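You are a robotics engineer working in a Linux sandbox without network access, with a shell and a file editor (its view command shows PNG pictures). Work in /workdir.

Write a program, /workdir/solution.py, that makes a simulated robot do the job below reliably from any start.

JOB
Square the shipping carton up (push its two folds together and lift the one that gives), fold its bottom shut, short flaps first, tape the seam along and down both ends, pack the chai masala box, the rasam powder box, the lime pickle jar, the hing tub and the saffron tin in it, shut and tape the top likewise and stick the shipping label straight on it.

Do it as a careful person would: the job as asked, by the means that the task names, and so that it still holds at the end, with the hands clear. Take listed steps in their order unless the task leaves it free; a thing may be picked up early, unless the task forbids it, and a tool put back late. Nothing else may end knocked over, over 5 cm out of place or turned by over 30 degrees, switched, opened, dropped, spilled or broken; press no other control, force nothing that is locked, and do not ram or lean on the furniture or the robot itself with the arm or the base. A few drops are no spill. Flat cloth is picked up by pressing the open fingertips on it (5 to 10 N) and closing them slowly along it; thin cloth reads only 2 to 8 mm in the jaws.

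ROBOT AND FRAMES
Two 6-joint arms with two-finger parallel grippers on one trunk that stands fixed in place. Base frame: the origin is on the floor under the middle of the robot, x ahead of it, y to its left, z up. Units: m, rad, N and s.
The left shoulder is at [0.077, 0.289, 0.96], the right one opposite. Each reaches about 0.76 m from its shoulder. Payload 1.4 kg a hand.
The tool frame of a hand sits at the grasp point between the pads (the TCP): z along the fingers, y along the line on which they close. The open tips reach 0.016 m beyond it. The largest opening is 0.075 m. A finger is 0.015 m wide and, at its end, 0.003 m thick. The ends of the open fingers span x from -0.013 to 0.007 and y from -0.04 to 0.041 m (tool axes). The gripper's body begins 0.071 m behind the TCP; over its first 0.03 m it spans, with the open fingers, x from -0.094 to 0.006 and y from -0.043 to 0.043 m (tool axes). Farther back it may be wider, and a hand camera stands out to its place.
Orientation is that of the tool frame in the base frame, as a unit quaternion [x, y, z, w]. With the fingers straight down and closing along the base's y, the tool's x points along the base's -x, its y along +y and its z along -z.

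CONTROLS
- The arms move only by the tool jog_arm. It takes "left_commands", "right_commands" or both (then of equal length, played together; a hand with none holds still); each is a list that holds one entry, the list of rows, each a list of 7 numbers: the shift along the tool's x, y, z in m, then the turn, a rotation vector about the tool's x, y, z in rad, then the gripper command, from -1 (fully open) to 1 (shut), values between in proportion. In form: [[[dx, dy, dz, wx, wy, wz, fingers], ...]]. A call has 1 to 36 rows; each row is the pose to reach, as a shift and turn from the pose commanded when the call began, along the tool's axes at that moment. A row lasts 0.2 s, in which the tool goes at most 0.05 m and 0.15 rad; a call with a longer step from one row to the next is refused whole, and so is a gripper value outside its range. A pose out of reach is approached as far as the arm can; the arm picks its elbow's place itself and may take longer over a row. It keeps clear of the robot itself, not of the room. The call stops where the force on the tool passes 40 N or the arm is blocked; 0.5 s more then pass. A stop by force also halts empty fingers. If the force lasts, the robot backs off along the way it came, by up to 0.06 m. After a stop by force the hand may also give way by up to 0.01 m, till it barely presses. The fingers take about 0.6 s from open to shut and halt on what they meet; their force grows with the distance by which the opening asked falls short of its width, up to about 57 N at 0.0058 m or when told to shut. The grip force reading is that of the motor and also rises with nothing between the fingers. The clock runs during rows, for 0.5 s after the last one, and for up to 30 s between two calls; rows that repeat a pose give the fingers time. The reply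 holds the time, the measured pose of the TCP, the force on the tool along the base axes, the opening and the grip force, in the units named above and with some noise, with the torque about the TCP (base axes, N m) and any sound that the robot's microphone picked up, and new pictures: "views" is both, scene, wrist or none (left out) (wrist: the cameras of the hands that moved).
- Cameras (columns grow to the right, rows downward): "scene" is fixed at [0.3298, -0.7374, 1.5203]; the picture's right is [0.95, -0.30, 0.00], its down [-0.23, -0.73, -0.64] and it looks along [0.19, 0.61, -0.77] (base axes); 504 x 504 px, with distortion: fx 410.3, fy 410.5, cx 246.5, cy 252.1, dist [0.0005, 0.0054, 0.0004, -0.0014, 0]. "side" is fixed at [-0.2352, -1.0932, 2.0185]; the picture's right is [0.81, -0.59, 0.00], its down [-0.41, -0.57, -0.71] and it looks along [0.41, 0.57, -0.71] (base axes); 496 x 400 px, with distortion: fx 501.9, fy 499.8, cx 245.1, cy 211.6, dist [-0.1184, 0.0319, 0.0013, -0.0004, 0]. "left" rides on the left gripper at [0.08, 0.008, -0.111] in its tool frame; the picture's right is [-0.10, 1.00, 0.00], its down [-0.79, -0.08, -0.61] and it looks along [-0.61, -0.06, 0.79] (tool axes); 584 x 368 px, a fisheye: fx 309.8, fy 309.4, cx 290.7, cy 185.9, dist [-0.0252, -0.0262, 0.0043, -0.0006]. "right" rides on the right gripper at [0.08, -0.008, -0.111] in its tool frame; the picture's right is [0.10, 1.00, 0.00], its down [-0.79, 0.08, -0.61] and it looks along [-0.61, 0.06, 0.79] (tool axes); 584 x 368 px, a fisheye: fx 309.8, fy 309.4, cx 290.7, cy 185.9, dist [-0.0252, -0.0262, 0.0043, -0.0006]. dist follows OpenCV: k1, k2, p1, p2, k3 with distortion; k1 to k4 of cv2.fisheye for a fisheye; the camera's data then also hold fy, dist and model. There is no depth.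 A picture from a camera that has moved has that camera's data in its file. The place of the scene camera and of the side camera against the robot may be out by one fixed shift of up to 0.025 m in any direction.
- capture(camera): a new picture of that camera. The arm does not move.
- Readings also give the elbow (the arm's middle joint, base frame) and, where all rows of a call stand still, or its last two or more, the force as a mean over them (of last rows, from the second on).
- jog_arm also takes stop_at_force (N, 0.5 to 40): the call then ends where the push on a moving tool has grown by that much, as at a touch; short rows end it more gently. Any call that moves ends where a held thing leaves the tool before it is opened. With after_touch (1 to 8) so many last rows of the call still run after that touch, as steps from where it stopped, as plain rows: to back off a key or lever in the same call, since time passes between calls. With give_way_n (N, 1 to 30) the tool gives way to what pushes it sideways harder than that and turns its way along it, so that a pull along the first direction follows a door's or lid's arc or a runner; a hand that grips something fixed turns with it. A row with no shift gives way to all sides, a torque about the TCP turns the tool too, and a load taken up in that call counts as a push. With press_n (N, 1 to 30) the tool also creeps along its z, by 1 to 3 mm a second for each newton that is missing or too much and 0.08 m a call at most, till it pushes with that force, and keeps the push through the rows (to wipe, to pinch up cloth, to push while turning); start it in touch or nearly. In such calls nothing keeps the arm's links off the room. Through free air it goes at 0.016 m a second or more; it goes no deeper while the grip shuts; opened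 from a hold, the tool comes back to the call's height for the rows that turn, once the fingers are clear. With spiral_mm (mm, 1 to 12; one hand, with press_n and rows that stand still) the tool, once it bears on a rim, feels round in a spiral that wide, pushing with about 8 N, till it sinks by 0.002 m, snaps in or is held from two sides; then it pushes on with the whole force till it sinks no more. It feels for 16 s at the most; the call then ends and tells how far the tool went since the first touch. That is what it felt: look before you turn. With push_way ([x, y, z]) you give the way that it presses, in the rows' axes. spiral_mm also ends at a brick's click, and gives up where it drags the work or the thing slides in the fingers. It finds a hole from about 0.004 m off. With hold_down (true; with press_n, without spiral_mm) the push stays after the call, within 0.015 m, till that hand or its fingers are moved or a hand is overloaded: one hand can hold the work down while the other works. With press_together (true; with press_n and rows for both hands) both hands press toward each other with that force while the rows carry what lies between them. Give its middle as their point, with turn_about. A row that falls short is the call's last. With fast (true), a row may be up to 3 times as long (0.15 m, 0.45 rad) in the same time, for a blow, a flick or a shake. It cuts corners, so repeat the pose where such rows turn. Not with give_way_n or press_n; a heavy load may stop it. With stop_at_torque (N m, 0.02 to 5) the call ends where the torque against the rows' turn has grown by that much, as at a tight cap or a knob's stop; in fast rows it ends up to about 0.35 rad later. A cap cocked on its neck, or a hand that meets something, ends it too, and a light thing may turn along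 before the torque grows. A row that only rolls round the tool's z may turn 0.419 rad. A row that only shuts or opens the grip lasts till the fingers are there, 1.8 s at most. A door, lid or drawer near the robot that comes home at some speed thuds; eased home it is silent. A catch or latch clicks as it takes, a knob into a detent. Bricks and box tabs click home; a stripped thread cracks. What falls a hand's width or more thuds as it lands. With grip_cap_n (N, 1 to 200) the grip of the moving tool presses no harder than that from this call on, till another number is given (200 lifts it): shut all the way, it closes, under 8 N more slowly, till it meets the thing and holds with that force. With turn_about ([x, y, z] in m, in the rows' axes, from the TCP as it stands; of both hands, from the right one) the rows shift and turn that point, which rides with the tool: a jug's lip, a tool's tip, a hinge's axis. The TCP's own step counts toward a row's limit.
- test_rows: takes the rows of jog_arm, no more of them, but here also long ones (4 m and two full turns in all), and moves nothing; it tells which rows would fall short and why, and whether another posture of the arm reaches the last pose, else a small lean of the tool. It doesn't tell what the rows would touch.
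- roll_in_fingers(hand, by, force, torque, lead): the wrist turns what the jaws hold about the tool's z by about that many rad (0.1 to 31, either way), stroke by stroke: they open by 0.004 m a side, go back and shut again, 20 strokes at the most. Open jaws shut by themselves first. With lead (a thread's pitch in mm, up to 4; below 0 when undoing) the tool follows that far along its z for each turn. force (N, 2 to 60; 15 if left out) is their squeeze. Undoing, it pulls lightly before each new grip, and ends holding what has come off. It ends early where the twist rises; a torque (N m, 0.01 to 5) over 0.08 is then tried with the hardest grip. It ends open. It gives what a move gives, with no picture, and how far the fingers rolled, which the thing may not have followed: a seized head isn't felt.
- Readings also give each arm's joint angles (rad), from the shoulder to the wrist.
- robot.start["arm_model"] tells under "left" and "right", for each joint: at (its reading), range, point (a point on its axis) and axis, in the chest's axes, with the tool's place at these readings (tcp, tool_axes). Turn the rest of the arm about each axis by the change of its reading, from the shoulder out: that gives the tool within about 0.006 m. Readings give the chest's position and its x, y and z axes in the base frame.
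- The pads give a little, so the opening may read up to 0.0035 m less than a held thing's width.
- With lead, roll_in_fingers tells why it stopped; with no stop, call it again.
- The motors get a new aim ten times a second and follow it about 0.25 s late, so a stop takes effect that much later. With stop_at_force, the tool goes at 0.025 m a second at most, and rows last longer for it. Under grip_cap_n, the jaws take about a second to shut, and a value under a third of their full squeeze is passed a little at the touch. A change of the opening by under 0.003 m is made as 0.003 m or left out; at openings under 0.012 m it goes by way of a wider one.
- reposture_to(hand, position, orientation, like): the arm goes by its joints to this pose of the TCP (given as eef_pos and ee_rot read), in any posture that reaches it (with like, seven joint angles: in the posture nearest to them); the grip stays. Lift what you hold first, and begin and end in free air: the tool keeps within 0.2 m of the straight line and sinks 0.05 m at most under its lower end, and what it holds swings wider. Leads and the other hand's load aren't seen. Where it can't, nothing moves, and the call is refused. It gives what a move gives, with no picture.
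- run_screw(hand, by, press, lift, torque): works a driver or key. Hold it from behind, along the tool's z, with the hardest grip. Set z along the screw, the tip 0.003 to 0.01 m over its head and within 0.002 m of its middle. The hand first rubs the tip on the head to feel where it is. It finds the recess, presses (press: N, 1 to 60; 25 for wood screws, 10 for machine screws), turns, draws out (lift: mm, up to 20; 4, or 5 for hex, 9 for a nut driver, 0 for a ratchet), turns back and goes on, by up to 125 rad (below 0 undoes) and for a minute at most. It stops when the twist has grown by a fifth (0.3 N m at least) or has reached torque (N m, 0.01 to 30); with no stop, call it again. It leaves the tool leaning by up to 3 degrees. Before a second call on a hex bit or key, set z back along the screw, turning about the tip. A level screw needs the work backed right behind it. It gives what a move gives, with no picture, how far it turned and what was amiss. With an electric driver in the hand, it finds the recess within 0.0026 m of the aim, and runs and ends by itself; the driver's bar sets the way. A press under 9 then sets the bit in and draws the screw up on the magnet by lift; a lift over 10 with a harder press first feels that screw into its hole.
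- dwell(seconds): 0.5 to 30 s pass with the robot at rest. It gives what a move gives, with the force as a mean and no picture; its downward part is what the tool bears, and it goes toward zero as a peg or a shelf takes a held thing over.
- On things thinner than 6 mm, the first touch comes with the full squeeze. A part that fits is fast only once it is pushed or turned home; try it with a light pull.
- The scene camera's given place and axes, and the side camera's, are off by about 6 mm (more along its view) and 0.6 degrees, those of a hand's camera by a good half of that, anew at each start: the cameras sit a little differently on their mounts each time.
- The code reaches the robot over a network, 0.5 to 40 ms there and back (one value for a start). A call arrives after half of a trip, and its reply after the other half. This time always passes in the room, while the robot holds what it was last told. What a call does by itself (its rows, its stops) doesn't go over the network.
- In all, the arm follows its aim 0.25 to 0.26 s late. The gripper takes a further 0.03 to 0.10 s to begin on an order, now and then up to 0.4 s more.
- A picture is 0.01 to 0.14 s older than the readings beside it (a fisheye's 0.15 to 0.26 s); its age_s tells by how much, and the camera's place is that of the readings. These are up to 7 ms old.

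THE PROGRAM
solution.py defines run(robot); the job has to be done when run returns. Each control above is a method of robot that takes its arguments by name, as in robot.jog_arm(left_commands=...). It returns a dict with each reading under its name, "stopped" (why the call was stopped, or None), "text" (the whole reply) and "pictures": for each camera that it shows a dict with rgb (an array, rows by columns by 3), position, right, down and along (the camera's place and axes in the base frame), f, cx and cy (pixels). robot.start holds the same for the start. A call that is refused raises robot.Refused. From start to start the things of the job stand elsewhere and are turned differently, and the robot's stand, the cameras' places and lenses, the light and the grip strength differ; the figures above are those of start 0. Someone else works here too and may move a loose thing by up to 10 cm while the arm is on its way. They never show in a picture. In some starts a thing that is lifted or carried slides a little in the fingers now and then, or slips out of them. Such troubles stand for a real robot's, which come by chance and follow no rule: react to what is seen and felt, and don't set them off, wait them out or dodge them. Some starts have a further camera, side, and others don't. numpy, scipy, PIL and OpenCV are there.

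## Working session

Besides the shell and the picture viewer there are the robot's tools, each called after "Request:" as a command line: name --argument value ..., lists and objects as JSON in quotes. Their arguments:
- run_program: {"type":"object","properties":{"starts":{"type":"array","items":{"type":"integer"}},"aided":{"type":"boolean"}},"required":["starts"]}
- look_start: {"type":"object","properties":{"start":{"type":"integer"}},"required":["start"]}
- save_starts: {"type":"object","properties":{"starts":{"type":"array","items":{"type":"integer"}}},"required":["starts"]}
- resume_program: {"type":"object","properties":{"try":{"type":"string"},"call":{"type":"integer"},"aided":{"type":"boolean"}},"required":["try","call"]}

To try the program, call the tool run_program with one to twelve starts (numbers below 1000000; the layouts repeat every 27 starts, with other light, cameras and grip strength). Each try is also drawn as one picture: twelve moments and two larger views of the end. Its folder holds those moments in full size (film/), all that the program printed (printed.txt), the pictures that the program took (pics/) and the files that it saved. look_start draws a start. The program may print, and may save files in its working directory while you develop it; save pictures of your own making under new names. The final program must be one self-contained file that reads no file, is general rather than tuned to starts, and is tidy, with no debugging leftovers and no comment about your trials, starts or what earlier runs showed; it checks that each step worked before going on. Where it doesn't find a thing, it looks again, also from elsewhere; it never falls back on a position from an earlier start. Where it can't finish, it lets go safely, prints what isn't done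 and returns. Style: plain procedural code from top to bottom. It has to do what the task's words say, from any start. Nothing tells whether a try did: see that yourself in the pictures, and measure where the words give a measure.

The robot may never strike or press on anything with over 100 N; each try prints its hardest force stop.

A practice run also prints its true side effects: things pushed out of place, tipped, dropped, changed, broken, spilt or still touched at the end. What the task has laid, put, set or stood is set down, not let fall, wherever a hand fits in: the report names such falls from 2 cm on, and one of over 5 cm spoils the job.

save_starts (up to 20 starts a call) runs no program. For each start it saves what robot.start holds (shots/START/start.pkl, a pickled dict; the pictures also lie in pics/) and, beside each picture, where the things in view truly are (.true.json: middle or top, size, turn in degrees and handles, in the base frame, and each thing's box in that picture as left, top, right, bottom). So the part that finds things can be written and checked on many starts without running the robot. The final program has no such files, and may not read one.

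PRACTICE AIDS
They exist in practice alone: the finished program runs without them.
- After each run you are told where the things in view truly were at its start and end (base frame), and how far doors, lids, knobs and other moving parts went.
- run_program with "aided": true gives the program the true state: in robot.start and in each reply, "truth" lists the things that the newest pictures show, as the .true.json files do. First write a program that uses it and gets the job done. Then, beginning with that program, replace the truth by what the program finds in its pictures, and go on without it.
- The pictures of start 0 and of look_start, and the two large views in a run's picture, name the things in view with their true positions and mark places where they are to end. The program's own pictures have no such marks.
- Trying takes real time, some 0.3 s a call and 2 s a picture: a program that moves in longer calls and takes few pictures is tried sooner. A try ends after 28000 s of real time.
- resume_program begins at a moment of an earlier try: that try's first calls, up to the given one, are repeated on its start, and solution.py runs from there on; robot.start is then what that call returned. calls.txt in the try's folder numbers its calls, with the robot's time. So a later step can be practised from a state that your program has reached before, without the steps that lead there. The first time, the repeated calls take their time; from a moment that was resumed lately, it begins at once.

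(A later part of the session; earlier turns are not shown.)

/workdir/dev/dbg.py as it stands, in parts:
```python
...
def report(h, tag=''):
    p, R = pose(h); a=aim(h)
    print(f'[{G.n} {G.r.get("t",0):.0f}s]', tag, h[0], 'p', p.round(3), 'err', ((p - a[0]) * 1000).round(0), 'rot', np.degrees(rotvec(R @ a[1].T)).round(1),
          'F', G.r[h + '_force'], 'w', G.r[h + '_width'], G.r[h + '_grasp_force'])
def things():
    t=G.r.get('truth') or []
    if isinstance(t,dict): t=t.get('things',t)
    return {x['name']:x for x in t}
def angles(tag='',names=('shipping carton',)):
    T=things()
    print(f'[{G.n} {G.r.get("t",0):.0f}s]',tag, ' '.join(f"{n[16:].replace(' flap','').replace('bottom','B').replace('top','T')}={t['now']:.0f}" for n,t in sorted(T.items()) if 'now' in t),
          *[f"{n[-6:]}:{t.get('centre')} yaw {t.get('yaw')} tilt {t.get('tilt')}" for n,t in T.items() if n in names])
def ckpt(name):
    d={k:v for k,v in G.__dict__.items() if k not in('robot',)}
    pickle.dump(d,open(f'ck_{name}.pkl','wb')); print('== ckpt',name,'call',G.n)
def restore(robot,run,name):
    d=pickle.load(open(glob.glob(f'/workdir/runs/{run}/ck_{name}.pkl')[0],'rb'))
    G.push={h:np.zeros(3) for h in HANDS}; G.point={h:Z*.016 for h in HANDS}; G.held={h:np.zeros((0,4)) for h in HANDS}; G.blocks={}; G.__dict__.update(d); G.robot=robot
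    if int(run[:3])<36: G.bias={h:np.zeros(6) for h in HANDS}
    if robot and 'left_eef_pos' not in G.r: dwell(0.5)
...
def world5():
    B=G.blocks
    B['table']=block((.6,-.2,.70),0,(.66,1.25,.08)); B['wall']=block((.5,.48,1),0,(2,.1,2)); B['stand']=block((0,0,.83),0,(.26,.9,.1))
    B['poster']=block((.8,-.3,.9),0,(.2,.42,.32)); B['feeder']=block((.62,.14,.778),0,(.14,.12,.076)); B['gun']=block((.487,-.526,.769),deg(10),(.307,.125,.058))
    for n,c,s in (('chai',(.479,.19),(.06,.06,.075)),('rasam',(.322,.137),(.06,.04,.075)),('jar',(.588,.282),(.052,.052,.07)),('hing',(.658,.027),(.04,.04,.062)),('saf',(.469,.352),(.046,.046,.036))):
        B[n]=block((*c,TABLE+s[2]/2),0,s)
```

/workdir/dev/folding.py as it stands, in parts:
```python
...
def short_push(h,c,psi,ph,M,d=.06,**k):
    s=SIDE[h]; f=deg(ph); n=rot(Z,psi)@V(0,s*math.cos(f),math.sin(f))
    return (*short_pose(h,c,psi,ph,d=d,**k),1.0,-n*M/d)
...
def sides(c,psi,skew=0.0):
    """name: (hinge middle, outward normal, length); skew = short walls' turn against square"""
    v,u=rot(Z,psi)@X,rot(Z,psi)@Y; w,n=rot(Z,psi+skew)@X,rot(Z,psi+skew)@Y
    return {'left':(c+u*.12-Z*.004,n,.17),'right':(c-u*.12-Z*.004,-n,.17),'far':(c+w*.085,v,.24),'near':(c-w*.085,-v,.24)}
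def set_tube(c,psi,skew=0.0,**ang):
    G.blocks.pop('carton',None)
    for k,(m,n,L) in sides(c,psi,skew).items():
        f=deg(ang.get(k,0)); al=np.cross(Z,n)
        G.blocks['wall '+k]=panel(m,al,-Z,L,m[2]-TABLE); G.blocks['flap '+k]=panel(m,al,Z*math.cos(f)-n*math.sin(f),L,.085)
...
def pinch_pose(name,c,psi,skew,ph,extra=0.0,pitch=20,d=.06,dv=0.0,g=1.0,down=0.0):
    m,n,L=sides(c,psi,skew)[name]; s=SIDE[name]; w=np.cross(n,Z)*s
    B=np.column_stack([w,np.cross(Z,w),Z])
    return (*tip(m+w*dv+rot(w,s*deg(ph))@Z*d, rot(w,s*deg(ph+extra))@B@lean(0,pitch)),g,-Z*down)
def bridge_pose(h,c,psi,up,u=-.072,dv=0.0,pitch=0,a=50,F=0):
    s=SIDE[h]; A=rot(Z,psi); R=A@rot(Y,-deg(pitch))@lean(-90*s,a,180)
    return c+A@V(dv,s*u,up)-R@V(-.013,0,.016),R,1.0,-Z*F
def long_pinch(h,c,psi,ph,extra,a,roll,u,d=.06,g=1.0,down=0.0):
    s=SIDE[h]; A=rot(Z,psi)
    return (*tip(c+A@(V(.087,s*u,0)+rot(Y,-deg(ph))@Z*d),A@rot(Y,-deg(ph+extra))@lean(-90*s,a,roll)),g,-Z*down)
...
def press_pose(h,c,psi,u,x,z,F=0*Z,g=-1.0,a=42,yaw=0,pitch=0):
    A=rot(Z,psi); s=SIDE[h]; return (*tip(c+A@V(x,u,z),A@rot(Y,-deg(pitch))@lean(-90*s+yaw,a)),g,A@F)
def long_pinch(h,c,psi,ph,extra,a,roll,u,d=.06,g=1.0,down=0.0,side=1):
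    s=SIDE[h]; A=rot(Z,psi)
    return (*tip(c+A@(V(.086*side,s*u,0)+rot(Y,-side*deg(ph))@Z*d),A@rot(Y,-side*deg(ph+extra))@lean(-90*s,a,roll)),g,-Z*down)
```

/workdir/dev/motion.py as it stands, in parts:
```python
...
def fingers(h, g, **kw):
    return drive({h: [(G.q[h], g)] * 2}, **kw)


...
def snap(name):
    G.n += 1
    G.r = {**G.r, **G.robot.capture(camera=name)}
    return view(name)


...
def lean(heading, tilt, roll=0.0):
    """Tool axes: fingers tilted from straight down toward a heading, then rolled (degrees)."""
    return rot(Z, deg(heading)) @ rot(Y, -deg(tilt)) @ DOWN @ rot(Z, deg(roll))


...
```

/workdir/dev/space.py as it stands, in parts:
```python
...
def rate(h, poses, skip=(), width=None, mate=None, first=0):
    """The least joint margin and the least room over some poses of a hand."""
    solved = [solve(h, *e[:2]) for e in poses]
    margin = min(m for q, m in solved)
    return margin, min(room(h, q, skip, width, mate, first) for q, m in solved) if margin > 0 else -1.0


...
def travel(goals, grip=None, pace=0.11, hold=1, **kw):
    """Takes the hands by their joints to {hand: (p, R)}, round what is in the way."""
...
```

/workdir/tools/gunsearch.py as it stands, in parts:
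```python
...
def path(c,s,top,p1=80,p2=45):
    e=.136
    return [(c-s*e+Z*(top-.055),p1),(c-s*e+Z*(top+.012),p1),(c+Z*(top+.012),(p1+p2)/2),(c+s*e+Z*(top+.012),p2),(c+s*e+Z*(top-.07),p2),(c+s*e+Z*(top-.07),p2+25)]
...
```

View /workdir/v/a.png

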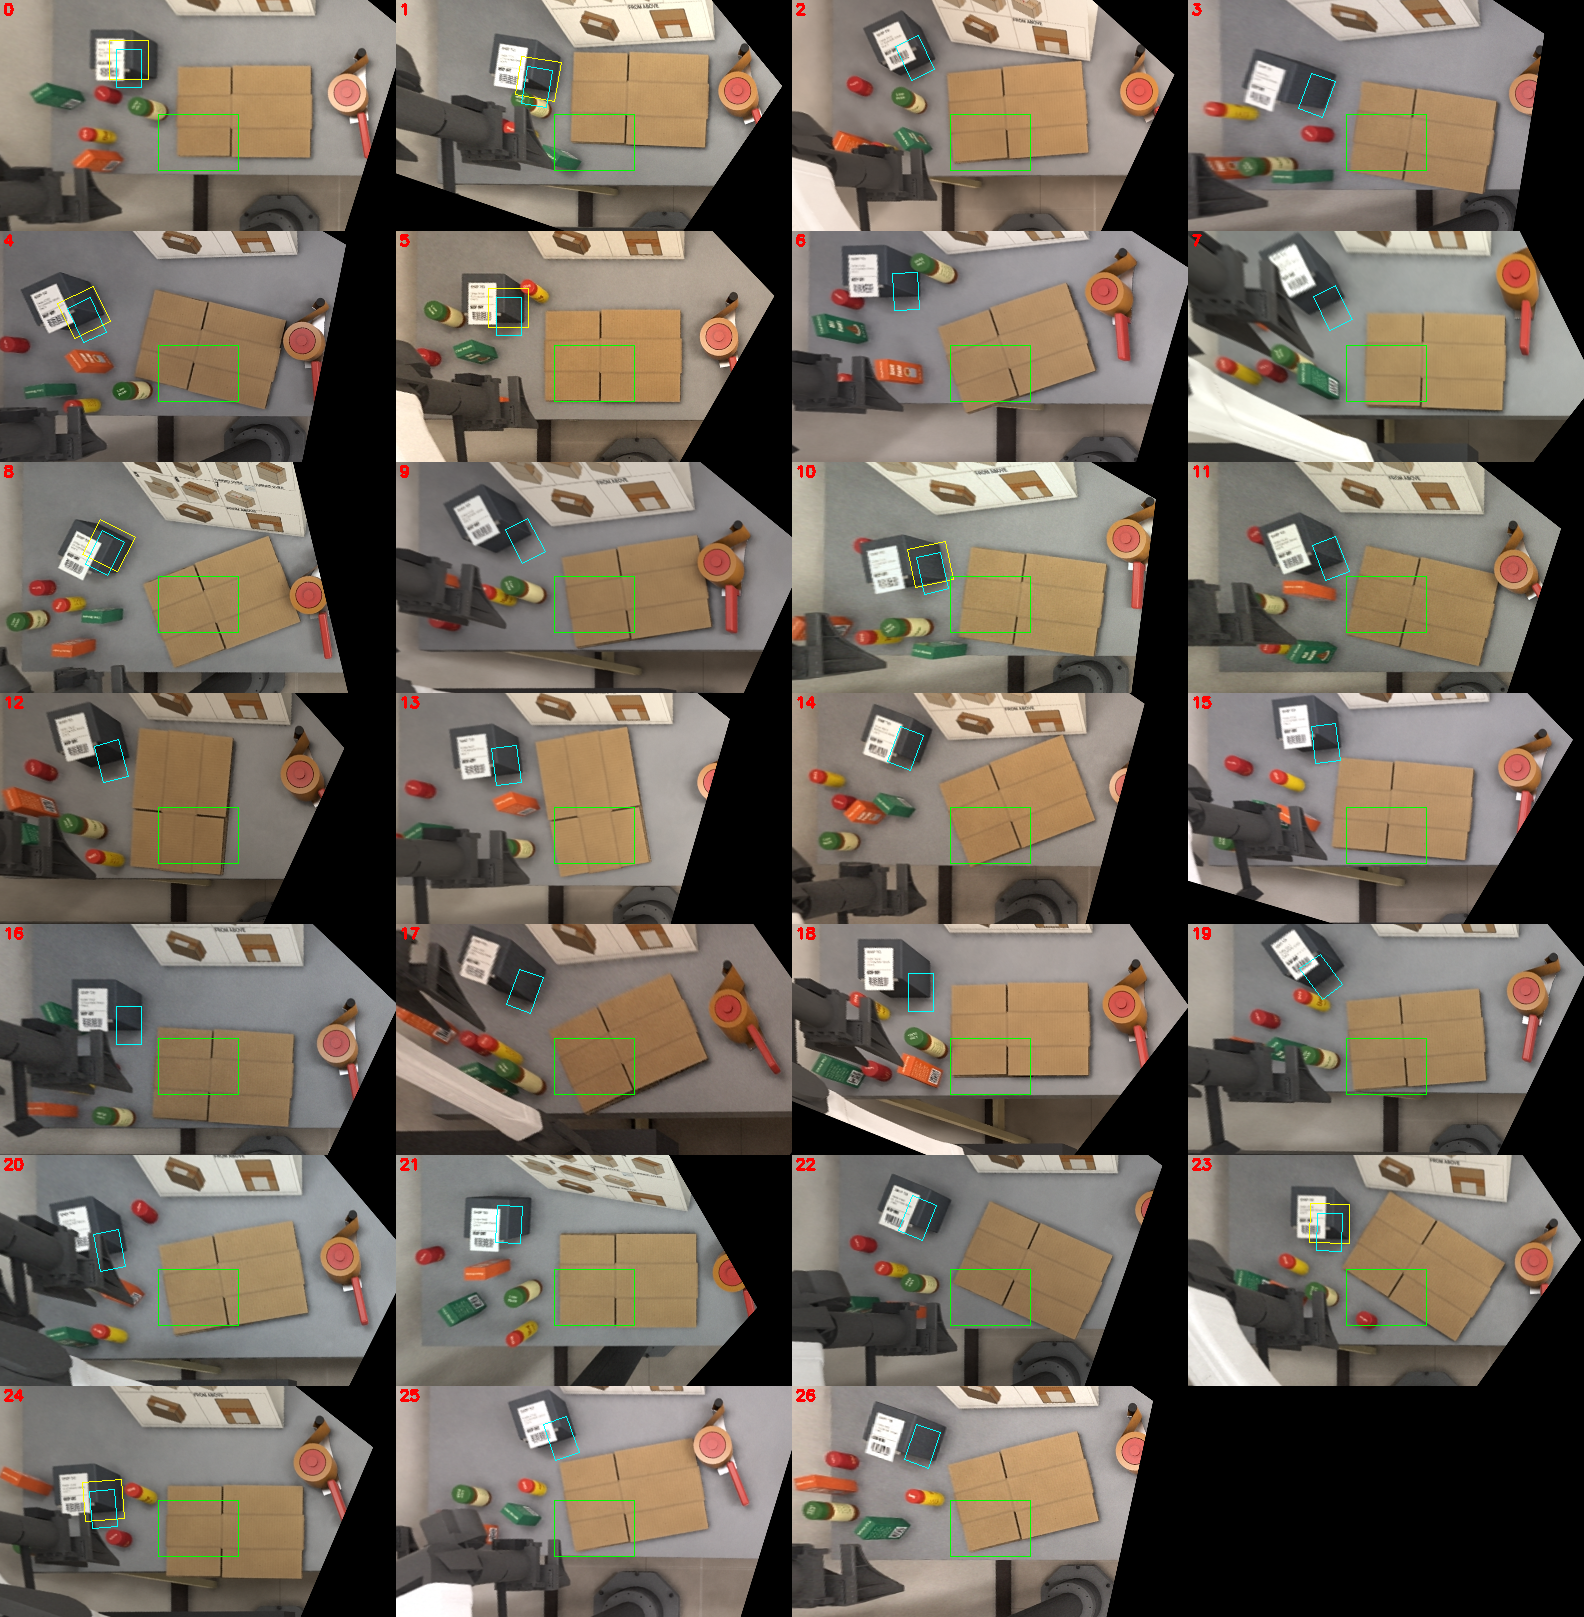

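```bash
cd /workdir; cat > tools/s1.py <<'EOF'
import sys; sys.path.insert(0,'/workdir/dev')
from folding import *
restore(None,'040_start5','lock'); world5()
psi=0.0
def best(tag,res,n=3):
    for r in sorted(res,key=lambda r:-min(r[-1][0]/20,r[-1][1]))[:n]: print('   ',tag,*r)
for c in (V(.43,-.13,.927),V(.46,-.15,.927),V(.43,-.13,.846)):
 print(c)
 set_tube(c,psi,0,left=90,right=90)
 best('bridge',[(pitch,np.min([rate('right',[bridge_pose('right',c,psi,up,dv=.028,pitch=pitch,a=46,u=u)],('flap left','flap right'),0) for up,u in ((0,-.072),(.085,-.072),(.085,.03))],0).round(3)) for pitch in (0,3,6,10,14)],5)
 res=[]
 for a in (66,72,78,84):
   for ex in (0,8):
      M=[]
      for ph,e,d,w in ((0,0,.06,.04),(25,ex,.06,0),(48,ex,.06,0)):
        M.append(rate('left',[long_pinch('left',c,psi,ph,e,a,0,.09,d,side=-1)],('flap near',),w))
      res.append((a,ex,np.min(M,0).round(3)))
 best('near',res)
 set_tube(c,psi,0,left=90,right=90,near=55)
 res=[]
 for hd in (0,20,40,60):
   for a in (25,35,45):
     for roll in (0,45,90,-45,-90):
       res.append((hd,a,roll,np.min([rate('right',[tip(c+V(-.04,-.03,z),lean(hd,a,roll))],(),0,first=22) for z in (.003,.03,.07)],0).round(3)))
 best('press',res,4)
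 res=[]
 for a in (42,50,58):
   for u in (.04,.06,.08):
     res.append((a,u,np.min([rate('left',[press_pose('left',c,psi,u,x,z,a=a)],('flap far','flap near'),.075,first=22) for x,z in ((.045,.11),(0,.003))],0).round(3)))
 best('close',res,4)
EOF
python3 tools/s1.py
```

```text
[ 0.43  -0.13   0.927]
    bridge 14 [0.182 0.017]
    bridge 10 [0.179 0.011]
    bridge 6 [0.177 0.005]
    bridge 3 [0.176 0.   ]
    bridge 0 [ 0.176 -0.004]
    near 84 0 [0.303 0.035]
    near 84 8 [0.288 0.035]
    near 66 0 [0.26  0.025]
    press 20 35 45 [0.81  0.046]
    press 20 35 -45 [0.805 0.058]
    press 0 45 -45 [0.791 0.058]
    press 40 35 -45 [0.788 0.052]
    close 58 0.08 [0.573 0.064]
    close 58 0.06 [0.531 0.056]
    close 58 0.04 [0.424 0.053]
    close 42 0.04 [-0.41 -1.  ]
[ 0.46  -0.15   0.927]
    bridge 14 [0.263 0.015]
    bridge 10 [0.261 0.008]
    bridge 6 [0.213 0.002]
    bridge 3 [ 0.136 -0.003]
    bridge 0 [ 0.058 -0.007]
    near 84 0 [0.317 0.035]
    near 84 8 [0.302 0.035]
    near 78 0 [0.267 0.036]
    press 40 45 0 [0.832 0.043]
    press 0 45 -45 [0.825 0.058]
    press 20 35 -45 [0.82  0.058]
    press 0 45 0 [0.818 0.061]
    close 42 0.04 [-0.714 -1.   ]
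    close 42 0.06 [-0.63 -1.  ]
    close 42 0.08 [-0.552 -1.   ]
    close 50 0.04 [-0.458 -1.   ]
[ 0.43  -0.13   0.846]
    bridge 14 [0.182 0.017]
    bridge 10 [0.179 0.011]
    bridge 6 [0.176 0.005]
    bridge 3 [0.176 0.   ]
    bridge 0 [ 0.176 -0.004]
    near 66 0 [0.26  0.025]
    near 78 0 [0.256 0.016]
    near 72 0 [0.24  0.026]
    press 20 25 0 [0.878 0.05 ]
    press 20 25 -45 [0.857 0.052]
    press 0 25 -90 [0.854 0.055]
    press 40 25 0 [0.854 0.043]
    close 58 0.04 [0.728 0.053]
    close 58 0.06 [0.706 0.056]
    close 58 0.08 [0.684 0.046]
    close 50 0.08 [0.683 0.06 ]
```

```bash
cd /workdir; cat > tools/s1.py <<'EOF'
import sys; sys.path.insert(0,'/workdir/dev')
from folding import *
restore(None,'040_start5','lock'); world5()
psi=0.0
def best(tag,res,n=3):
    for r in sorted(res,key=lambda r:-min(r[-1][0]/20,r[-1][1]))[:n]: print('   ',tag,*r)
for c in (V(.43,-.13,.927),V(.46,-.15,.927),V(.43,-.13,.846)):
 print(c)
 set_tube(c,psi,0,left=90,right=90)
 best('bridge',[(pitch,np.min([rate('right',[bridge_pose('right',c,psi,up,dv=-.024,pitch=pitch,a=46,u=u)],('flap left','flap right'),0) for up,u in ((0,-.072),(.085,-.072),(.085,.03))],0).round(3)) for pitch in (-4,0,3,6,10)],5)
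 res=[]
 for hd in (40,55,70,85):
   for a in (35,45,55,65):
     for roll in (0,30,-30,60,-60):
      for u in (-.03,-.06,-.09):
       M=[]
       for z,x,nr in ((.07,.04,0),(.03,.04,0),(.003,.035,0),(.003,.035,30),(.003,.035,55)):
         set_tube(c,psi,0,left=90,right=90,far=90 if z<.01 else 55,near=nr)
         M.append(rate('right',[tip(c+V(x,u,z),lean(hd,a,roll))],(),0,first=3))
         M[-1]=(M[-1][0],min(rate('right',[tip(c+V(x,u,z),lean(hd,a,roll))],(),0,first=22)[1],rate('right',[tip(c+V(x,u,z),lean(hd,a,roll))],G.blocks.keys()-{'flap near'},0)[1]))
       res.append((hd,a,roll,u,np.min(M,0).round(3)))
 best('press',res,6)
 res=[]
 for a in (42,50,58):
   for u in (.04,.06,.08):
     res.append((a,u,np.min([rate('left',[press_pose('left',c,psi,u,x,z,a=a)],('flap far','flap near'),.075,first=22) for x,z in ((-.045,.11),(0,.003))],0).round(3)))
 best('close',res,4)
EOF
python3 tools/s1.py
```

```text
[ 0.43  -0.13   0.927]
    bridge -4 [0.134 0.015]
    bridge 0 [0.133 0.013]
    bridge 3 [0.132 0.009]
    bridge 6 [0.133 0.006]
    bridge 10 [0.135 0.001]
    press 70 55 60 -0.09 [0.52  0.025]
    press 70 65 30 -0.09 [0.429 0.023]
    press 70 65 60 -0.09 [0.422 0.027]
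    press 70 35 0 -0.03 [0.427 0.021]
    press 70 45 30 -0.09 [0.413 0.021]
    press 55 35 30 -0.09 [0.505 0.02 ]
    close 58 0.04 [0.763 0.053]
    close 58 0.06 [0.738 0.056]
    close 58 0.08 [0.714 0.064]
    close 50 0.04 [0.647 0.059]
[ 0.46  -0.15   0.927]
    bridge 3 [0.23  0.009]
    bridge 0 [0.166 0.013]
    bridge 6 [0.229 0.006]
    bridge -4 [0.08  0.015]
    bridge 10 [0.23  0.001]
    press 70 65 30 -0.09 [0.419 0.023]
    press 70 65 60 -0.09 [0.414 0.027]
    press 55 35 30 -0.09 [0.423 0.02 ]
    press 70 55 30 -0.09 [0.421 0.02 ]
    press 70 55 60 -0.09 [0.393 0.025]
    press 70 45 30 -0.06 [0.385 0.019]
    close 58 0.04 [0.762 0.053]
    close 58 0.06 [0.739 0.056]
    close 58 0.08 [0.716 0.064]
    close 50 0.08 [0.552 0.07 ]
[ 0.43  -0.13   0.846]
    bridge -4 [0.134 0.015]
    bridge 0 [0.132 0.013]
    bridge 3 [0.132 0.009]
    bridge 6 [0.132 0.006]
    bridge 10 [0.135 0.001]
    press 70 35 60 -0.09 [0.591 0.03 ]
    press 85 45 30 -0.03 [0.545 0.029]
    press 70 45 60 -0.09 [0.704 0.027]
    press 70 35 30 -0.06 [0.662 0.026]
    press 70 35 30 -0.09 [0.61  0.026]
    press 85 35 0 -0.03 [0.519 0.029]
    close 50 0.04 [0.873 0.059]
    close 50 0.06 [0.853 0.065]
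    close 50 0.08 [0.832 0.06 ]
    close 58 0.04 [0.763 0.053]
```

```bash
cd /workdir; cat >> dev/folding.py <<'EOF'
def do(L,tag,step=.012,**kw):
    go(L,step=step,views='scene',**kw); angles(tag)
    for h in L: report(h)
sw=lambda L:{h:[s[h] for s in L] for h in HANDS}
def tube():
    T={}
    for n in ('side','scene'): snap(n); T.update(things())
    t=T['shipping carton']; psi=deg((t['yaw']+180)%180-90); sk=deg(T['shipping carton left wall']['now']-90) if 'shipping carton left wall' in T else 0
    if all(f'shipping carton {n} wall' in T for n in HANDS):
        l,r=(V(*T[f'shipping carton {n} wall']['centre']) for n in HANDS); return (l+r)/2+Z*.051, math.atan(-(l-r)[0]/(l-r)[1]), sk
    return V(*t['centre'])+Z*.051+rot(Z,psi+sk)@X*.085*(1 if t['yaw']<0 else -1),psi,sk
def crease_short(goal):
    h='right'; ang={'far':-5}
    for name,e0,pitch in (('right',0,28),('left',15,30)):
        c,psi,sk=tube(); print(c,psi,sk); set_tube(c,psi,sk,**ang); goal=V(*goal[:2],c[2])
        at=lambda ph,ex,k,m=0,**kw: pinch_pose(name,c+(goal-c)*m,psi*(1-m),sk*k,ph,ex,pitch,d=kw.pop('d',.055),**kw)
        travel({h:at(0,e0,1,d=.115)},grip=-1.0)
        do({h:[at(0,e0,1,g=-1),at(0,e0,1,g=0),at(0,e0/2,1,g=.7),at(0,0,1),at(0,0,1),at(0,0,1,1,down=-1),at(0,0,1,1,down=3)]},'pinch',.01,turn=.08)
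        do({h:[at(5,10,.8,1,down=5),at(20,14,.4,1,down=6),at(35,14,0,1,down=6),at(45,14,0,1,down=6)]},'45',.01,turn=.08)
        do({h:[at(25,0,0,1,down=1),at(22,0,0,1,g=0),at(22,0,0,1,d=.125,g=0)]},'free',.01,turn=.08)
        ang[name]=22
def fold_short():
    c,psi,sk=tube(); print(c,psi,sk); set_tube(c,psi,0,left=25,right=25,far=-5)
    def at(ph,M=.2,**k):
        s={h:short_push(h,c,psi,ph,M,a=42,pitch=-22,**k) for h in HANDS}
        p,R,g,F=s['right']; s['right']=(*tip(p+R[:,2]*.016,rot(Z,psi)@rot(Y,-deg(4))@lean(90,42,180)),g,F); return s
    travel(at(25,0,out=.04),grip=1.0)
    do(sw([at(25,0),at(35,.1),at(45,.15),at(60),at(75),at(90),at(105),at(80,.05),at(60,0),at(45,0,out=.02)]),'free')
def fold_long():
    c,psi,sk=tube(); print(c,psi,sk); set_tube(c,psi,0,left=52,right=52,far=-5)
    lp=lambda ph,ex,**k: long_pinch('left',c,psi,ph,ex,70,0,.09,**k)
    travel({'left':lp(0,10,d=.12)},grip=-.6)
    do({'left':[lp(0,10,g=-.6),lp(0,10,g=.2),lp(-2,4,g=.7),lp(-3,0,down=1),lp(-3,0,down=4)]},'pinch')
    br=lambda up,**k: bridge_pose('right',c,psi,up,dv=-.024,pitch=2,a=46,**k)
    do({'right':[br(.085,u=.03),br(.085),br(.05,F=1),br(-.006,F=5)]},'bridge')
    do({'left':[lp(5,10,down=5),lp(25,8,down=6),lp(42,8,down=6)]},'45',turn=.08)
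    do({'right':[br(.04),br(.11,u=-.05)]},'unbridge')
    do({'left':[lp(50,8,down=6)]},'58',turn=.08); set_tube(c,psi,0,left=90,right=90,far=58)
    def fp(ph,F,out=0):
        f=deg(ph); A=rot(Z,psi); return (*tip(c+A@V(.085-.05*math.sin(f),-.07,.05*math.cos(f)+.003+out),A@lean(70,45,30)),1.0,A@V(-.3*math.cos(f),0,-1)*F)
    travel({'right':fp(58,0,.04)},grip=1.0)
    do({'right':[fp(58,0),fp(58,4)]},'on')
    p,R=aim('left')
    do({'left':[(p,R,.4,0*Z),(p,R,.4),(p+rot(Z,psi)@V(0,.06,.025),R,.4)]},'left off')
    do({'right':[fp(75,7),fp(90,10),fp(90,13)]},'far shut')
    c0=c; c,psi,sk=tube(); print(c,psi,sk); set_tube(c,psi,0,left=90,right=90,far=90)
    lp=lambda ph,ex,**k: long_pinch('left',c,psi,ph,ex,78,0,.09,side=-1,**k)
    a=lp(0,0,g=0); off=rot(Z,psi)@V(0,.06,.03)
    travel({'left':(a[0]+off,a[1])},grip=-.3)
    do({'left':[lp(0,5,g=-.3),lp(0,5,g=.4),lp(3,5,g=.7),lp(8,8,down=1),lp(8,8,down=1),lp(25,8,down=2),lp(52,8,down=2)]},'52',turn=.08)
    a=lp(28,0,g=.2)
    do({'left':[lp(28,0),a,(a[0]+off,a[1],.2)]},'free')
    set_tube(c,psi,0,left=90,right=90,far=90,near=28)
    pr=lambda x,z,F=0*Z: press_pose('left',c,psi,.06,x,z,F,a=54)
    travel({'left':pr(-.04,.11)},grip=-1.0)
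    do({'left':[pr(-.04,.066),pr(-.02,.066,V(2,0,-1)),pr(0,.055,V(3,0,-3)),pr(.004,.04,V(3,0,-4)),pr(.004,.02,V(2,0,-7)),pr(0,.002,V(0,0,-12)),pr(0,.002,V(0,0,-18))]},'shut')
    do({'right':[fp(90,0,.01),fp(90,0,.06)]},'right off')
EOF
cat > solution.py <<'EOF'
import sys; sys.path.insert(0, '/workdir/dev')
from folding import *
def run(robot):
    restore(robot,'036_start5','stand'); world5()
    crease_short(V(.44,-.14,0)); ckpt('crease')
    fold_short(); ckpt('short')
    fold_long(); print(tube()); ckpt('shut')
EOF
```

```text
(no output)
```

Request:
resume_program --try "036_start5" --call 47 --aided true

```text
start 5: the program ran to its end; ended at 236 s after 38 calls; force stops 0; side effects: order carton left bottom is still touched; order carton front bottom is still touched; picture: runs/044_start5/film.png
truly, at the start (base frame, m): shipping carton middle [0.478, -0.105, 0.742], turned -90.0 degrees; chai masala box middle [0.479, 0.19, 0.777], turned -68.0 degrees; shipping carton inside top [0.433, -0.105, 0.828], turned -90.0 degrees; rasam powder box middle [0.333, 0.112, 0.777], turned 81.0 degrees; lime pickle jar middle [0.588, 0.282, 0.775], turned -138.0 degrees; hing tub middle [0.658, 0.027, 0.771], turned -71.0 degrees; saffron tin middle [0.469, 0.352, 0.758], turned 96.0 degrees; shipping label middle [0.603, 0.14, 0.815], turned -90.0 degrees; shipping carton left bottom flap middle [0.388, -0.07, 0.749], turned to 0.0 degrees (shut 90.0, open 0.0); shipping carton front bottom flap middle [0.384, -0.105, 0.742], turned to 0.0 degrees (shut 90.0, open 0.0); shipping carton left wall middle [0.478, -0.07, 0.749], turned to 2.0 degrees (shut 90.0, open 0.0); shipping carton back bottom flap middle [0.384, -0.275, 0.752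], turned to 0.0 degrees (shut 90.0, open 0.0); shipping carton right bottom flap middle [0.388, -0.31, 0.745], turned to -0.0 degrees (shut 90.0, open 0.0); shipping carton back wall middle [0.478, -0.275, 0.752], turned to 178.0 degrees (shut 90.0, open 0.0); label feeder middle [0.629, 0.14, 0.777], turned -90.0 degrees; shipping carton left top flap middle [0.568, -0.07, 0.749], turned to 0.0 degrees (shut 90.0, open 0.0)
truly, at the end (base frame, m): shipping carton middle [0.375, -0.087, 0.876], turned -91.0 degrees; chai masala box middle [0.479, 0.19, 0.777], turned -68.0 degrees; shipping carton inside top [0.462, -0.088, 0.921], turned -91.0 degrees; rasam powder box middle [0.322, 0.137, 0.777], turned 82.0 degrees; lime pickle jar middle [0.588, 0.282, 0.775], turned -138.0 degrees; hing tub middle [0.658, 0.027, 0.771], turned -71.0 degrees; saffron tin middle [0.469, 0.352, 0.758], turned 96.0 degrees; shipping label middle [0.603, 0.14, 0.815], turned -90.0 degrees; shipping carton left bottom flap middle [0.464, -0.009, 0.919], turned to 95.3 degrees (shut 90.0, open 0.0); shipping carton right bottom flap middle [0.46, -0.167, 0.929], turned to 81.2 degrees (shut 90.0, open 0.0); shipping carton front bottom flap middle [0.385, -0.087, 0.968], turned to 13.6 degrees (shut 90.0, open 0.0); shipping carton left wall middle [0.464, 0.034, 0.876], turned to 90.3 degrees (shut 90.0, open 0.0); shipping carton back bottom flap middle [0.534, -0.088, 0.968], turned to 19.2 degrees (shut 90.0, open 0.0); shipping carton right wall middle [0.46, -0.209, 0.876], turned to 90.3 degrees (shut 90.0, open 0.0); shipping carton left top flap middle [0.465, 0.035, 0.786], turned to -1.2 degrees (shut 90.0, open 0.0); shipping carton back wall middle [0.549, -0.088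, 0.876], turned to 89.7 degrees (shut 90.0, open 0.0)
truly, parts that move: shipping carton left bottom flap turns from 90 (shut) to 0 (open) degrees: 0 at the start, 0 to 95.3 on the way, 95.3 at the end; shipping carton front bottom flap turns from 90 (shut) to 0 (open) degrees: 0 at the start, -0.7 to 20.3 on the way, 13.6 at the end; shipping carton left wall turns from 90 (shut) to 0 (open) degrees: 2 at the start, 2 to 92.2 on the way, 90.3 at the end; shipping carton back bottom flap turns from 90 (shut) to 0 (open) degrees: 0 at the start, -5.6 to 58.4 on the way, 19.2 at the end; shipping carton right bottom flap turns from 90 (shut) to 0 (open) degrees: -0 at the start, -0 to 86.5 on the way, 81.2 at the end; shipping carton back wall turns from 90 (shut) to 0 (open) degrees: 178 at the start, 87.8 to 178 on the way, 89.7 at the end; shipping carton left top flap turns from 90 (shut) to 0 (open) degrees: 0 at the start, -1.2 to 0 on the way, -1.2 at the end; shipping carton right wall turns from 90 (shut) to 0 (open) degrees: 68.7 at the start, 68.7 to 92.1 on the way, 90.3 at the end
=-1 left B=89 left T=-0 left wall=92 right B=85 carton:[0.364, -0.169, 0.879] yaw -84.0 tilt 90
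[70 202s]  r p [ 0.429 -0.095  1.056] err [ 7.  2. -1.] rot [ 0.  -0.2 -0.4] F [-0.2, 0.9, -2.2] w 0.0 45.7
[71 204s] 58 back B=56 back T=-1 back wall=88 front B=-1 left B=89 left T=-0 left wall=92 right B=86 carton:[0.361, -0.164, 0.88] yaw -85.0 tilt 90
[71 204s]  l p [ 0.481 -0.039  0.957] err [  1.  -1. -12.] rot [0.9 2.6 1.2] F [1.0, -0.7, 6.5] w 0.0038 12.1
[73 212s] on back B=58 back wall=88 front B=-1 left B=89 left T=-0 left wall=92 right B=86 right wall=92 carton:[0.358, -0.159, 0.876] yaw -87.0 tilt 90
[73 212s]  r p [ 0.502 -0.224  0.968] err [13. -1. -0.] rot [-0.9 -1.9 -0.9] F [4.7, -0.3, 3.5] w 0.0 45.5
[74 214s] left off back B=29 back wall=88 front B=-1 left B=88 left T=-0 left wall=92 right B=81 right T=0 right wall=92 carton:[0.33, -0.1, 0.876] yaw -90.0 tilt 86
[74 214s]  l p [0.481 0.021 0.982] err [  1.  -1. -11.] rot [1.6 1.5 0.7] F [3.7, -3.4, -1.4] w 0.0227 0.5
[75 216s] far shut back B=29 back T=-1 back wall=88 front B=-1 left B=88 left wall=92 right B=81 right T=0 right wall=92 carton:[0.33, -0.1, 0.876] yaw -90.0 tilt 86
[75 216s]  r p [ 0.468 -0.243  0.905] err [-13. -19. -36.] rot [-7.7  6.4 -2.5] F [-1.5, -0.1, 1.2] w 0.0 44.9
[ 0.4165 -0.096   0.934 ] 0.004098337709848648 0.03665191429188082
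[79 224s] 52 back B=19 back wall=90 front B=20 left B=82 left wall=90 right B=82 right T=0 right wall=90 carton:[0.385, -0.109, 0.921] yaw -84.0 tilt 104
[79 224s]  l p [0.423 0.007 1.006] err [43. -3. 34.] rot [ -3.9 -21.8   3.9] F [-1.2, 3.9, 10.2] w 0.003 59.2
[80 227s] free back B=20 back T=2 back wall=90 front B=7 left B=83 left wall=90 right B=83 right T=0 right wall=90 carton:[0.35, -0.096, 0.876] yaw -92.0 tilt 90
[80 227s]  l p [0.362 0.065 1.015] err [ 3. -5. -5.] rot [0.8 0.3 0.9] F [-0.6, -1.8, -2.9] w 0.0297 0.0
[82 233s] shut back B=21 back wall=89 front B=9 left B=86 left wall=91 right B=81 right T=0 right wall=91 carton:[0.372, -0.086, 0.876] yaw -98.0 tilt 90
[82 233s]  l p [ 0.419 -0.01   0.939] err [ 3. 13. -6.] rot [2.7 2.3 2.7] F [4.1, 4.0, 24.2] w 0.0751 0.1
[83 236s] right off back B=19 back wall=90 front B=14 left B=95 left T=-1 left wall=90 right B=81 right wall=90 carton:[0.375, -0.087, 0.876] yaw -91.0 tilt 90
[83 236s]  r p [ 0.457 -0.18   1.007] err [ 9. -3. -1.] rot [-2.3 -0.4 -1.4] F [0.7, 1.1, -2.6] w 0.0 45.4
(array([ 0.462 , -0.0875,  0.927 ]), -0.016459418834779662, 0.005235987755982939)
== ckpt shut call 85
```

```bash
cd /workdir; cut -c1-200 runs/044_start5/printed.txt | head -50
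```

```text
[ 0.482  -0.1695  0.927 ] -0.032909924374955886 -0.3665191429188092
[51 153s] pinch back B=-6 back T=1 back wall=102 front B=1 left B=0 right B=1 right T=1 right wall=78 carton:[0.385, -0.114, 0.876] yaw -100.0 tilt 90
[51 153s]  r p [ 0.44  -0.259  0.99 ] err [ 7. -2. -2.] rot [-0.6  0.1 -0.8] F [4.9, -0.5, 3.9] w 0.0027 58.8
[52 156s] 45 back B=-6 back wall=88 front B=1 front T=1 left B=0 right B=56 right T=1 right wall=92 carton:[0.364, -0.138, 0.876] yaw -94.0 tilt 90
[52 156s]  r p [ 0.439 -0.205  0.96 ] err [ 7.  4. -9.] rot [ 3.2  0.1 -1.8] F [-4.0, -5.8, 5.0] w 0.0027 59.4
[53 160s] free back B=-6 back wall=88 front B=1 left B=0 left wall=92 right B=26 right T=1 right wall=92 carton:[0.36, -0.139, 0.876] yaw -94.0 tilt 90
[53 160s]  r p [ 0.441 -0.208  1.053] err [ 8. -1.  1.] rot [-0.3 -0.6 -1. ] F [-4.3, -3.6, -2.7] w 0.0375 0.0
[ 0.4475 -0.1415  0.927 ] -0.06165017063925909 0.03316125578789236
[57 167s] pinch back B=-6 back T=0 back wall=91 front B=1 left B=0 left T=-0 left wall=89 right B=26 carton:[0.354, -0.142, 0.876] yaw -89.0 tilt 90
[57 167s]  r p [ 0.443 -0.018  0.994] err [11.  3.  2.] rot [ 1.1 -0.6 -1.3] F [5.1, 4.4, 7.5] w 0.0024 59.0
[58 171s] 45 back B=-6 back wall=92 front B=1 left B=54 left T=-0 left wall=88 right B=26 right wall=88 carton:[0.353, -0.142, 0.877] yaw -89.0 tilt 90
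[58 171s]  r p [ 0.44  -0.075  0.965] err [ 8. -5. -4.] rot [-3.5  1.3 -2.8] F [-0.1, 2.2, 16.7] w 0.0027 59.5
[59 174s] free back B=-6 back wall=92 front B=1 left B=25 left T=-0 left wall=88 right B=26 right wall=88 carton:[0.357, -0.141, 0.876] yaw -88.0 tilt 90
[59 174s]  r p [ 0.441 -0.07   1.05 ] err [ 9.  2. -2.] rot [-0.1  0.  -0.7] F [-0.8, 1.4, -3.0] w 0.0375 0.1
== ckpt crease call 59
[ 0.4435 -0.142   0.927 ] 0.02868065795522626 -0.04363323129985824
[63 185s] free back B=-6 back wall=92 front B=-0 left B=55 left T=-0 left wall=88 right B=49 right wall=88 carton:[0.361, -0.143, 0.876] yaw -88.0 tilt 90
[63 185s]  l p [ 0.439 -0.039  0.988] err [ 4. -2. -7.] rot [1.  0.1 0.4] F [0.9, -2.9, -1.3] w 0.0 45.5
[63 185s]  r p [ 0.452 -0.249  0.995] err [ 6. -0. -1.] rot [-0.7 -0.2 -1.1] F [-5.6, 3.6, -0.8] w 0.0 45.0
== ckpt short call 63
[ 0.448 -0.144  0.927] 0.024585209369860073 -0.04188790204786401
[67 191s] pinch back B=-2 back wall=91 front B=-0 left B=55 left wall=89 right B=49 right T=1 right wall=89 carton:[0.364, -0.151, 0.876] yaw -88.0 tilt 90
[67 191s]  l p [ 0.54  -0.039  0.985] err [ 5. -2. -7.] rot [ 0.8 -0.1  0.9] F [-4.8, -0.2, 3.1] w 0.0032 8.0
[68 197s] bridge back B=-2 back T=0 back wall=88 front B=-0 front T=0 left B=88 left T=-0 left wall=92 right B=82 carton:[0.368, -0.164, 0.876] yaw -86.0 tilt 90
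[68 197s]  r p [ 0.423 -0.07   0.944] err [2. 6. 3.] rot [-0.8  1.3 -0.4] F [-2.4, 2.4, 8.9] w 0.0 45.3
[69 200s] 45 back B=45 back T=-1 back wall=88 front B=-1 front T=3 left B=89 left T=-0 left wall=92 right B=84 carton:[0.366, -0.164, 0.876] yaw -84.0 tilt 90
[69 200s]  l p [ 0.492 -0.039  0.964] err [  5.  -1. -11.] rot [1.1 3.  2.2] F [6.5, -4.5, 5.0] w 0.0043 13.6
[70 202s] unbridge back B=48 back T=-1 back wall=88 front B=-1 left B=89 left T=-0 left wall=92 right B=85 carton:[0.364, -0.169, 0.879] yaw -84.0 tilt 90
[70 202s]  r p [ 0.429 -0.095  1.056] err [ 7.  2. -1.] rot [ 0.  -0.2 -0.4] F [-0.2, 0.9, -2.2] w 0.0 45.7
[71 204s] 58 back B=56 back T=-1 back wall=88 front B=-1 left B=89 left T=-0 left wall=92 right B=86 carton:[0.361, -0.164, 0.88] yaw -85.0 tilt 90
[71 204s]  l p [ 0.481 -0.039  0.957] err [  1.  -1. -12.] rot [0.9 2.6 1.2] F [1.0, -0.7, 6.5] w 0.0038 12.1
[73 212s] on back B=58 back wall=88 front B=-1 left B=89 left T=-0 left wall=92 right B=86 right wall=92 carton:[0.358, -0.159, 0.876] yaw -87.0 tilt 90
[73 212s]  r p [ 0.502 -0.224  0.968] err [13. -1. -0.] rot [-0.9 -1.9 -0.9] F [4.7, -0.3, 3.5] w 0.0 45.5
[74 214s] left off back B=29 back wall=88 front B=-1 left B=88 left T=-0 left wall=92 right B=81 right T=0 right wall=92 carton:[0.33, -0.1, 0.876] yaw -90.0 tilt 86
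[74 214s]  l p [0.481 0.021 0.982] err [  1.  -1. -11.] rot [1.6 1.5 0.7] F [3.7, -3.4, -1.4] w 0.0227 0.5
[75 216s] far shut back B=29 back T=-1 back wall=88 front B=-1 left B=88 left wall=92 right B=81 right T=0 right wall=92 carton:[0.33, -0.1, 0.876] yaw -90.0 tilt 86
[75 216s]  r p [ 0.468 -0.243  0.905] err [-13. -19. -36.] rot [-7.7  6.4 -2.5] F [-1.5, -0.1, 1.2] w 0.0 44.9
[ 0.4165 -0.096   0.934 ] 0.004098337709848648 0.03665191429188082
[79 224s] 52 back B=19 back wall=90 front B=20 left B=82 left wall=90 right B=82 right T=0 right wall=90 carton:[0.385, -0.109, 0.921] yaw -84.0 tilt 104
[79 224s]  l p [0.423 0.007 1.006] err [43. -3. 34.] rot [ -3.9 -21.8   3.9] F [-1.2, 3.9, 10.2] w 0.003 59.2
[80 227s] free back B=20 back T=2 back wall=90 front B=7 left B=83 left wall=90 right B=83 right T=0 right wall=90 carton:[0.35, -0.096, 0.876] yaw -92.0 tilt 90
[80 227s]  l p [0.362 0.065 1.015] err [ 3. -5. -5.] rot [0.8 0.3 0.9] F [-0.6, -1.8, -2.9] w 0.0297 0.0
[82 233s] shut back B=21 back wall=89 front B=9 left B=86 left wall=91 right B=81 right T=0 right wall=91 carton:[0.372, -0.086, 0.876] yaw -98.0 tilt 90
[82 233s]  l p [ 0.419 -0.01   0.939] err [ 3. 13. -6.] rot [2.7 2.3 2.7] F [4.1, 4.0, 24.2] w 0.0751 0.1
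[83 236s] right off back B=19 back wall=90 front B=14 left B=95 left T=-1 left wall=90 right B=81 right wall=90 carton:[0.375, -0.087, 0.876] yaw -91.0 tilt 90
[83 236s]  r p [ 0.457 -0.18   1.007] err [ 9. -3. -1.] rot [-2.3 -0.4 -1.4] F [0.7, 1.1, -2.6] w 0.0 45.4
(array([ 0.462 , -0.0875,  0.927 ]), -0.016459418834779662, 0.005235987755982939)
== ckpt shut call 85
```

```bash
cd /workdir
cat >> dev/folding.py <<'EOF'
class Flap:
    """poses for one flap"""
    def __init__(s,name,c,psi,skew,tilt,off=0.0):
        s.m,s.n,L=sides(c,psi,skew)[name]; s.k=np.cross(s.n,Z); s.tilt=tilt
        s.way=s.k*np.sign(s.k@rot(Z,psi)@(X if name in HANDS else -Y)); s.m=s.m-s.way*off
    def at(s,ph,th,w=0.0,d=.055,M=0.0,down=0.0,up=0.0,tilt=None,g=None):
        R=rot(s.k,deg(th))@lean(math.degrees(math.atan2(s.way[1],s.way[0])),s.tilt if tilt is None else tilt)
        F=rot(s.k,deg(ph)); p=s.m+F@Z*d-rot(s.k,deg(th))@s.n*max(0,w/2-.002)+Z*up
        return (*tip(p,R),1-w/.0375 if g is None else g,-F@s.n*M/d-Z*down)
def fold_flap(h,f,f2,last,M,e0=0,bend=47,extra=12,between_=None,tilt2=None,edge=.003):
    travel({h:f.at(0,e0,d=.115)},grip=-.6)
    go({h:[f.at(0,e0,g=-.6),f.at(0,e0/2,g=.3),f.at(0,0,g=.7),f.at(0,0),f.at(0,0)]},step=.012,turn=.08); report(h,'pinch')
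    if G.r[h+'_grasp_force']<30: fingers(h,.7); fingers(h,1.0); report(h,'again')
    f=f2
    go({h:[f.at(0,0,down=3)]},step=.01,turn=.08)
    if between_: between_(0)
    do({h:[f.at(5,5+extra*.7,down=5),f.at(20,20+extra,down=6),f.at(bend-10,bend-10+extra,down=6)]},'bent',.01,turn=.08)
    if between_: between_(1)
    b=bend+8; t2=f.tilt if tilt2 is None else tilt2
    do({h:[f.at(bend,bend+extra,down=5),f.at(b,b,M=M*.7,down=1),f.at(b,b-12,.018,M=M*.7),f.at(b+3,b-30,.034,M=M*.7,up=edge/2),f.at(b+7,0,.052,M=M*.7,up=edge,tilt=t2)]},'rolled',.01,turn=.1)
    do({h:[f.at(75,0,.058,M=M*.85,up=edge,tilt=t2,d=.052),f.at(last,0,.058,M=M,up=edge,tilt=t2,d=.05),f.at(last,0,.058,M=M,up=edge,tilt=t2,d=.05,down=1)]},'down')
    do({h:[f.at(70,0,.058,M=M*.4,up=edge,tilt=t2),f.at(50,0,.058,up=edge,tilt=t2,d=.06),f.at(50,0,.058,up=.07,tilt=t2,d=.06)]},'free',.02)
def close_flaps(goal):
    ang={'far':-5}
    for name,e0,pitch in (('right',0,28),('left',15,30)):
        c,psi,sk=tube(); print(c,psi,sk); set_tube(c,psi,sk,**ang)
        fold_flap('right',Flap(name,c,psi,sk,pitch),Flap(name,V(*goal[:2],c[2]),0,sk*.5,pitch),102,.22,e0)
        ang[name]=52
    c,psi,sk=tube(); print(c,psi,sk); set_tube(c,psi,0,**ang); ckpt('short')
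    br=lambda up,u=-.067,**k: bridge_pose('right',c,psi,up,u,dv=-.026,pitch=2,a=47,**k)
    def bridge(i):
        if i==0:
            travel({'right':br(.09,-.05)},grip=1.0); do({'right':[br(.08,-.075),br(.05,-.072,F=1),br(-.006,F=5)]},'bridge')
        else: do({'right':[br(.04),br(.11,u=-.05)]},'unbridge')
    f=Flap('far',c,psi,0,70,.09); fold_flap('left',f,f,90,.4,bend=52,extra=8,between_=bridge,tilt2=58,edge=.007)
    c,psi,sk=tube(); print(c,psi,sk); set_tube(c,psi,0,left=90,right=90,far=48); ckpt('far')
    f=Flap('near',c,psi,0,78,.09); fold_flap('left',f,f,90,.4,bend=50,extra=8,tilt2=58,edge=.007)
EOF
cat > solution.py <<'EOF'
import sys; sys.path.insert(0, '/workdir/dev')
from folding import *
def run(robot):
    restore(robot,'036_start5','stand'); world5()
    close_flaps(V(.44,-.14,0)); print(tube()); ckpt('folded')
EOF
cat > tools/pl.sh <<'EOF'
#!/bin/bash
# print the head of the newest run's output that the tool's reply leaves out
d=$(ls -dt /workdir/runs/*/ | head -1)
head -c -${1:-2400} $d/printed.txt | cut -c1-220
EOF
chmod +x tools/pl.sh
python3 - <<'EOF'
import sys; sys.path.insert(0,'/workdir/dev')
from folding import *
restore(None,'040_start5','lock'); world5()
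for c in (V(.44,-.14,.927),V(.44,-.14,.846)):
  for h,name,t,off,t2 in (('right','right',28,0,28),('right','left',30,0,30),('left','far',70,.09,58),('left','near',78,.09,58)):
    f=Flap(name,c,0,0,t,off); set_tube(c,0,0,**({} if name in HANDS else dict(left=90,right=90)))
    print(name,[np.round(rate(h,[p],('flap '+name,),w),3) for p,w in ((f.at(0,0,d=.115),.06),(f.at(0,0),0),(f.at(47,59),0),(f.at(58,25,.034),.034),(f.at(62,0,.052,tilt=t2),.052),(f.at(90,0,.058,up=.007,tilt=t2),.058),(f.at(50,0,.058,up=.07,tilt=t2),.058))])
EOF
```

```text
right [array([0.451, 0.079]), array([0.694, 0.047]), array([0.3  , 0.005]), array([0.625, 0.028]), array([0.779, 0.033]), array([0.846, 0.024]), array([0.461, 0.074])]
left [array([0.199, 0.078]), array([0.495, 0.046]), array([0.831, 0.005]), array([1.087, 0.024]), array([0.736, 0.034]), array([0.821, 0.024]), array([0.404, 0.073])]
far [array([0.483, 0.112]), array([0.484, 0.05 ]), array([0.802, 0.028]), array([0.67 , 0.012]), array([0.698, 0.023]), array([0.704, 0.005]), array([0.681, 0.068])]
near [array([0.545, 0.098]), array([0.545, 0.049]), array([0.226, 0.034]), array([0.355, 0.011]), array([0.715, 0.023]), array([0.709, 0.005]), array([0.717, 0.068])]
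right [array([0.777, 0.079]), array([1.015, 0.047]), array([0.443, 0.005]), array([0.928, 0.028]), array([1.059, 0.033]), array([1.033, 0.024]), array([0.786, 0.074])]
left [array([0.582, 0.078]), array([0.811, 0.046]), array([0.707, 0.005]), array([0.968, 0.024]), array([1.042, 0.034]), array([1.125, 0.024]), array([0.737, 0.073])]
far [array([0.484, 0.094]), array([0.484, 0.037]), array([0.539, 0.028]), array([0.671, 0.012]), array([0.698, 0.023]), array([0.705, 0.005]), array([0.696, 0.068])]
near [array([0.545, 0.074]), array([0.546, 0.018]), array([0.226, 0.026]), array([0.355, 0.011]), array([0.716, 0.023]), array([0.709, 0.005]), array([0.718, 0.068])]
```

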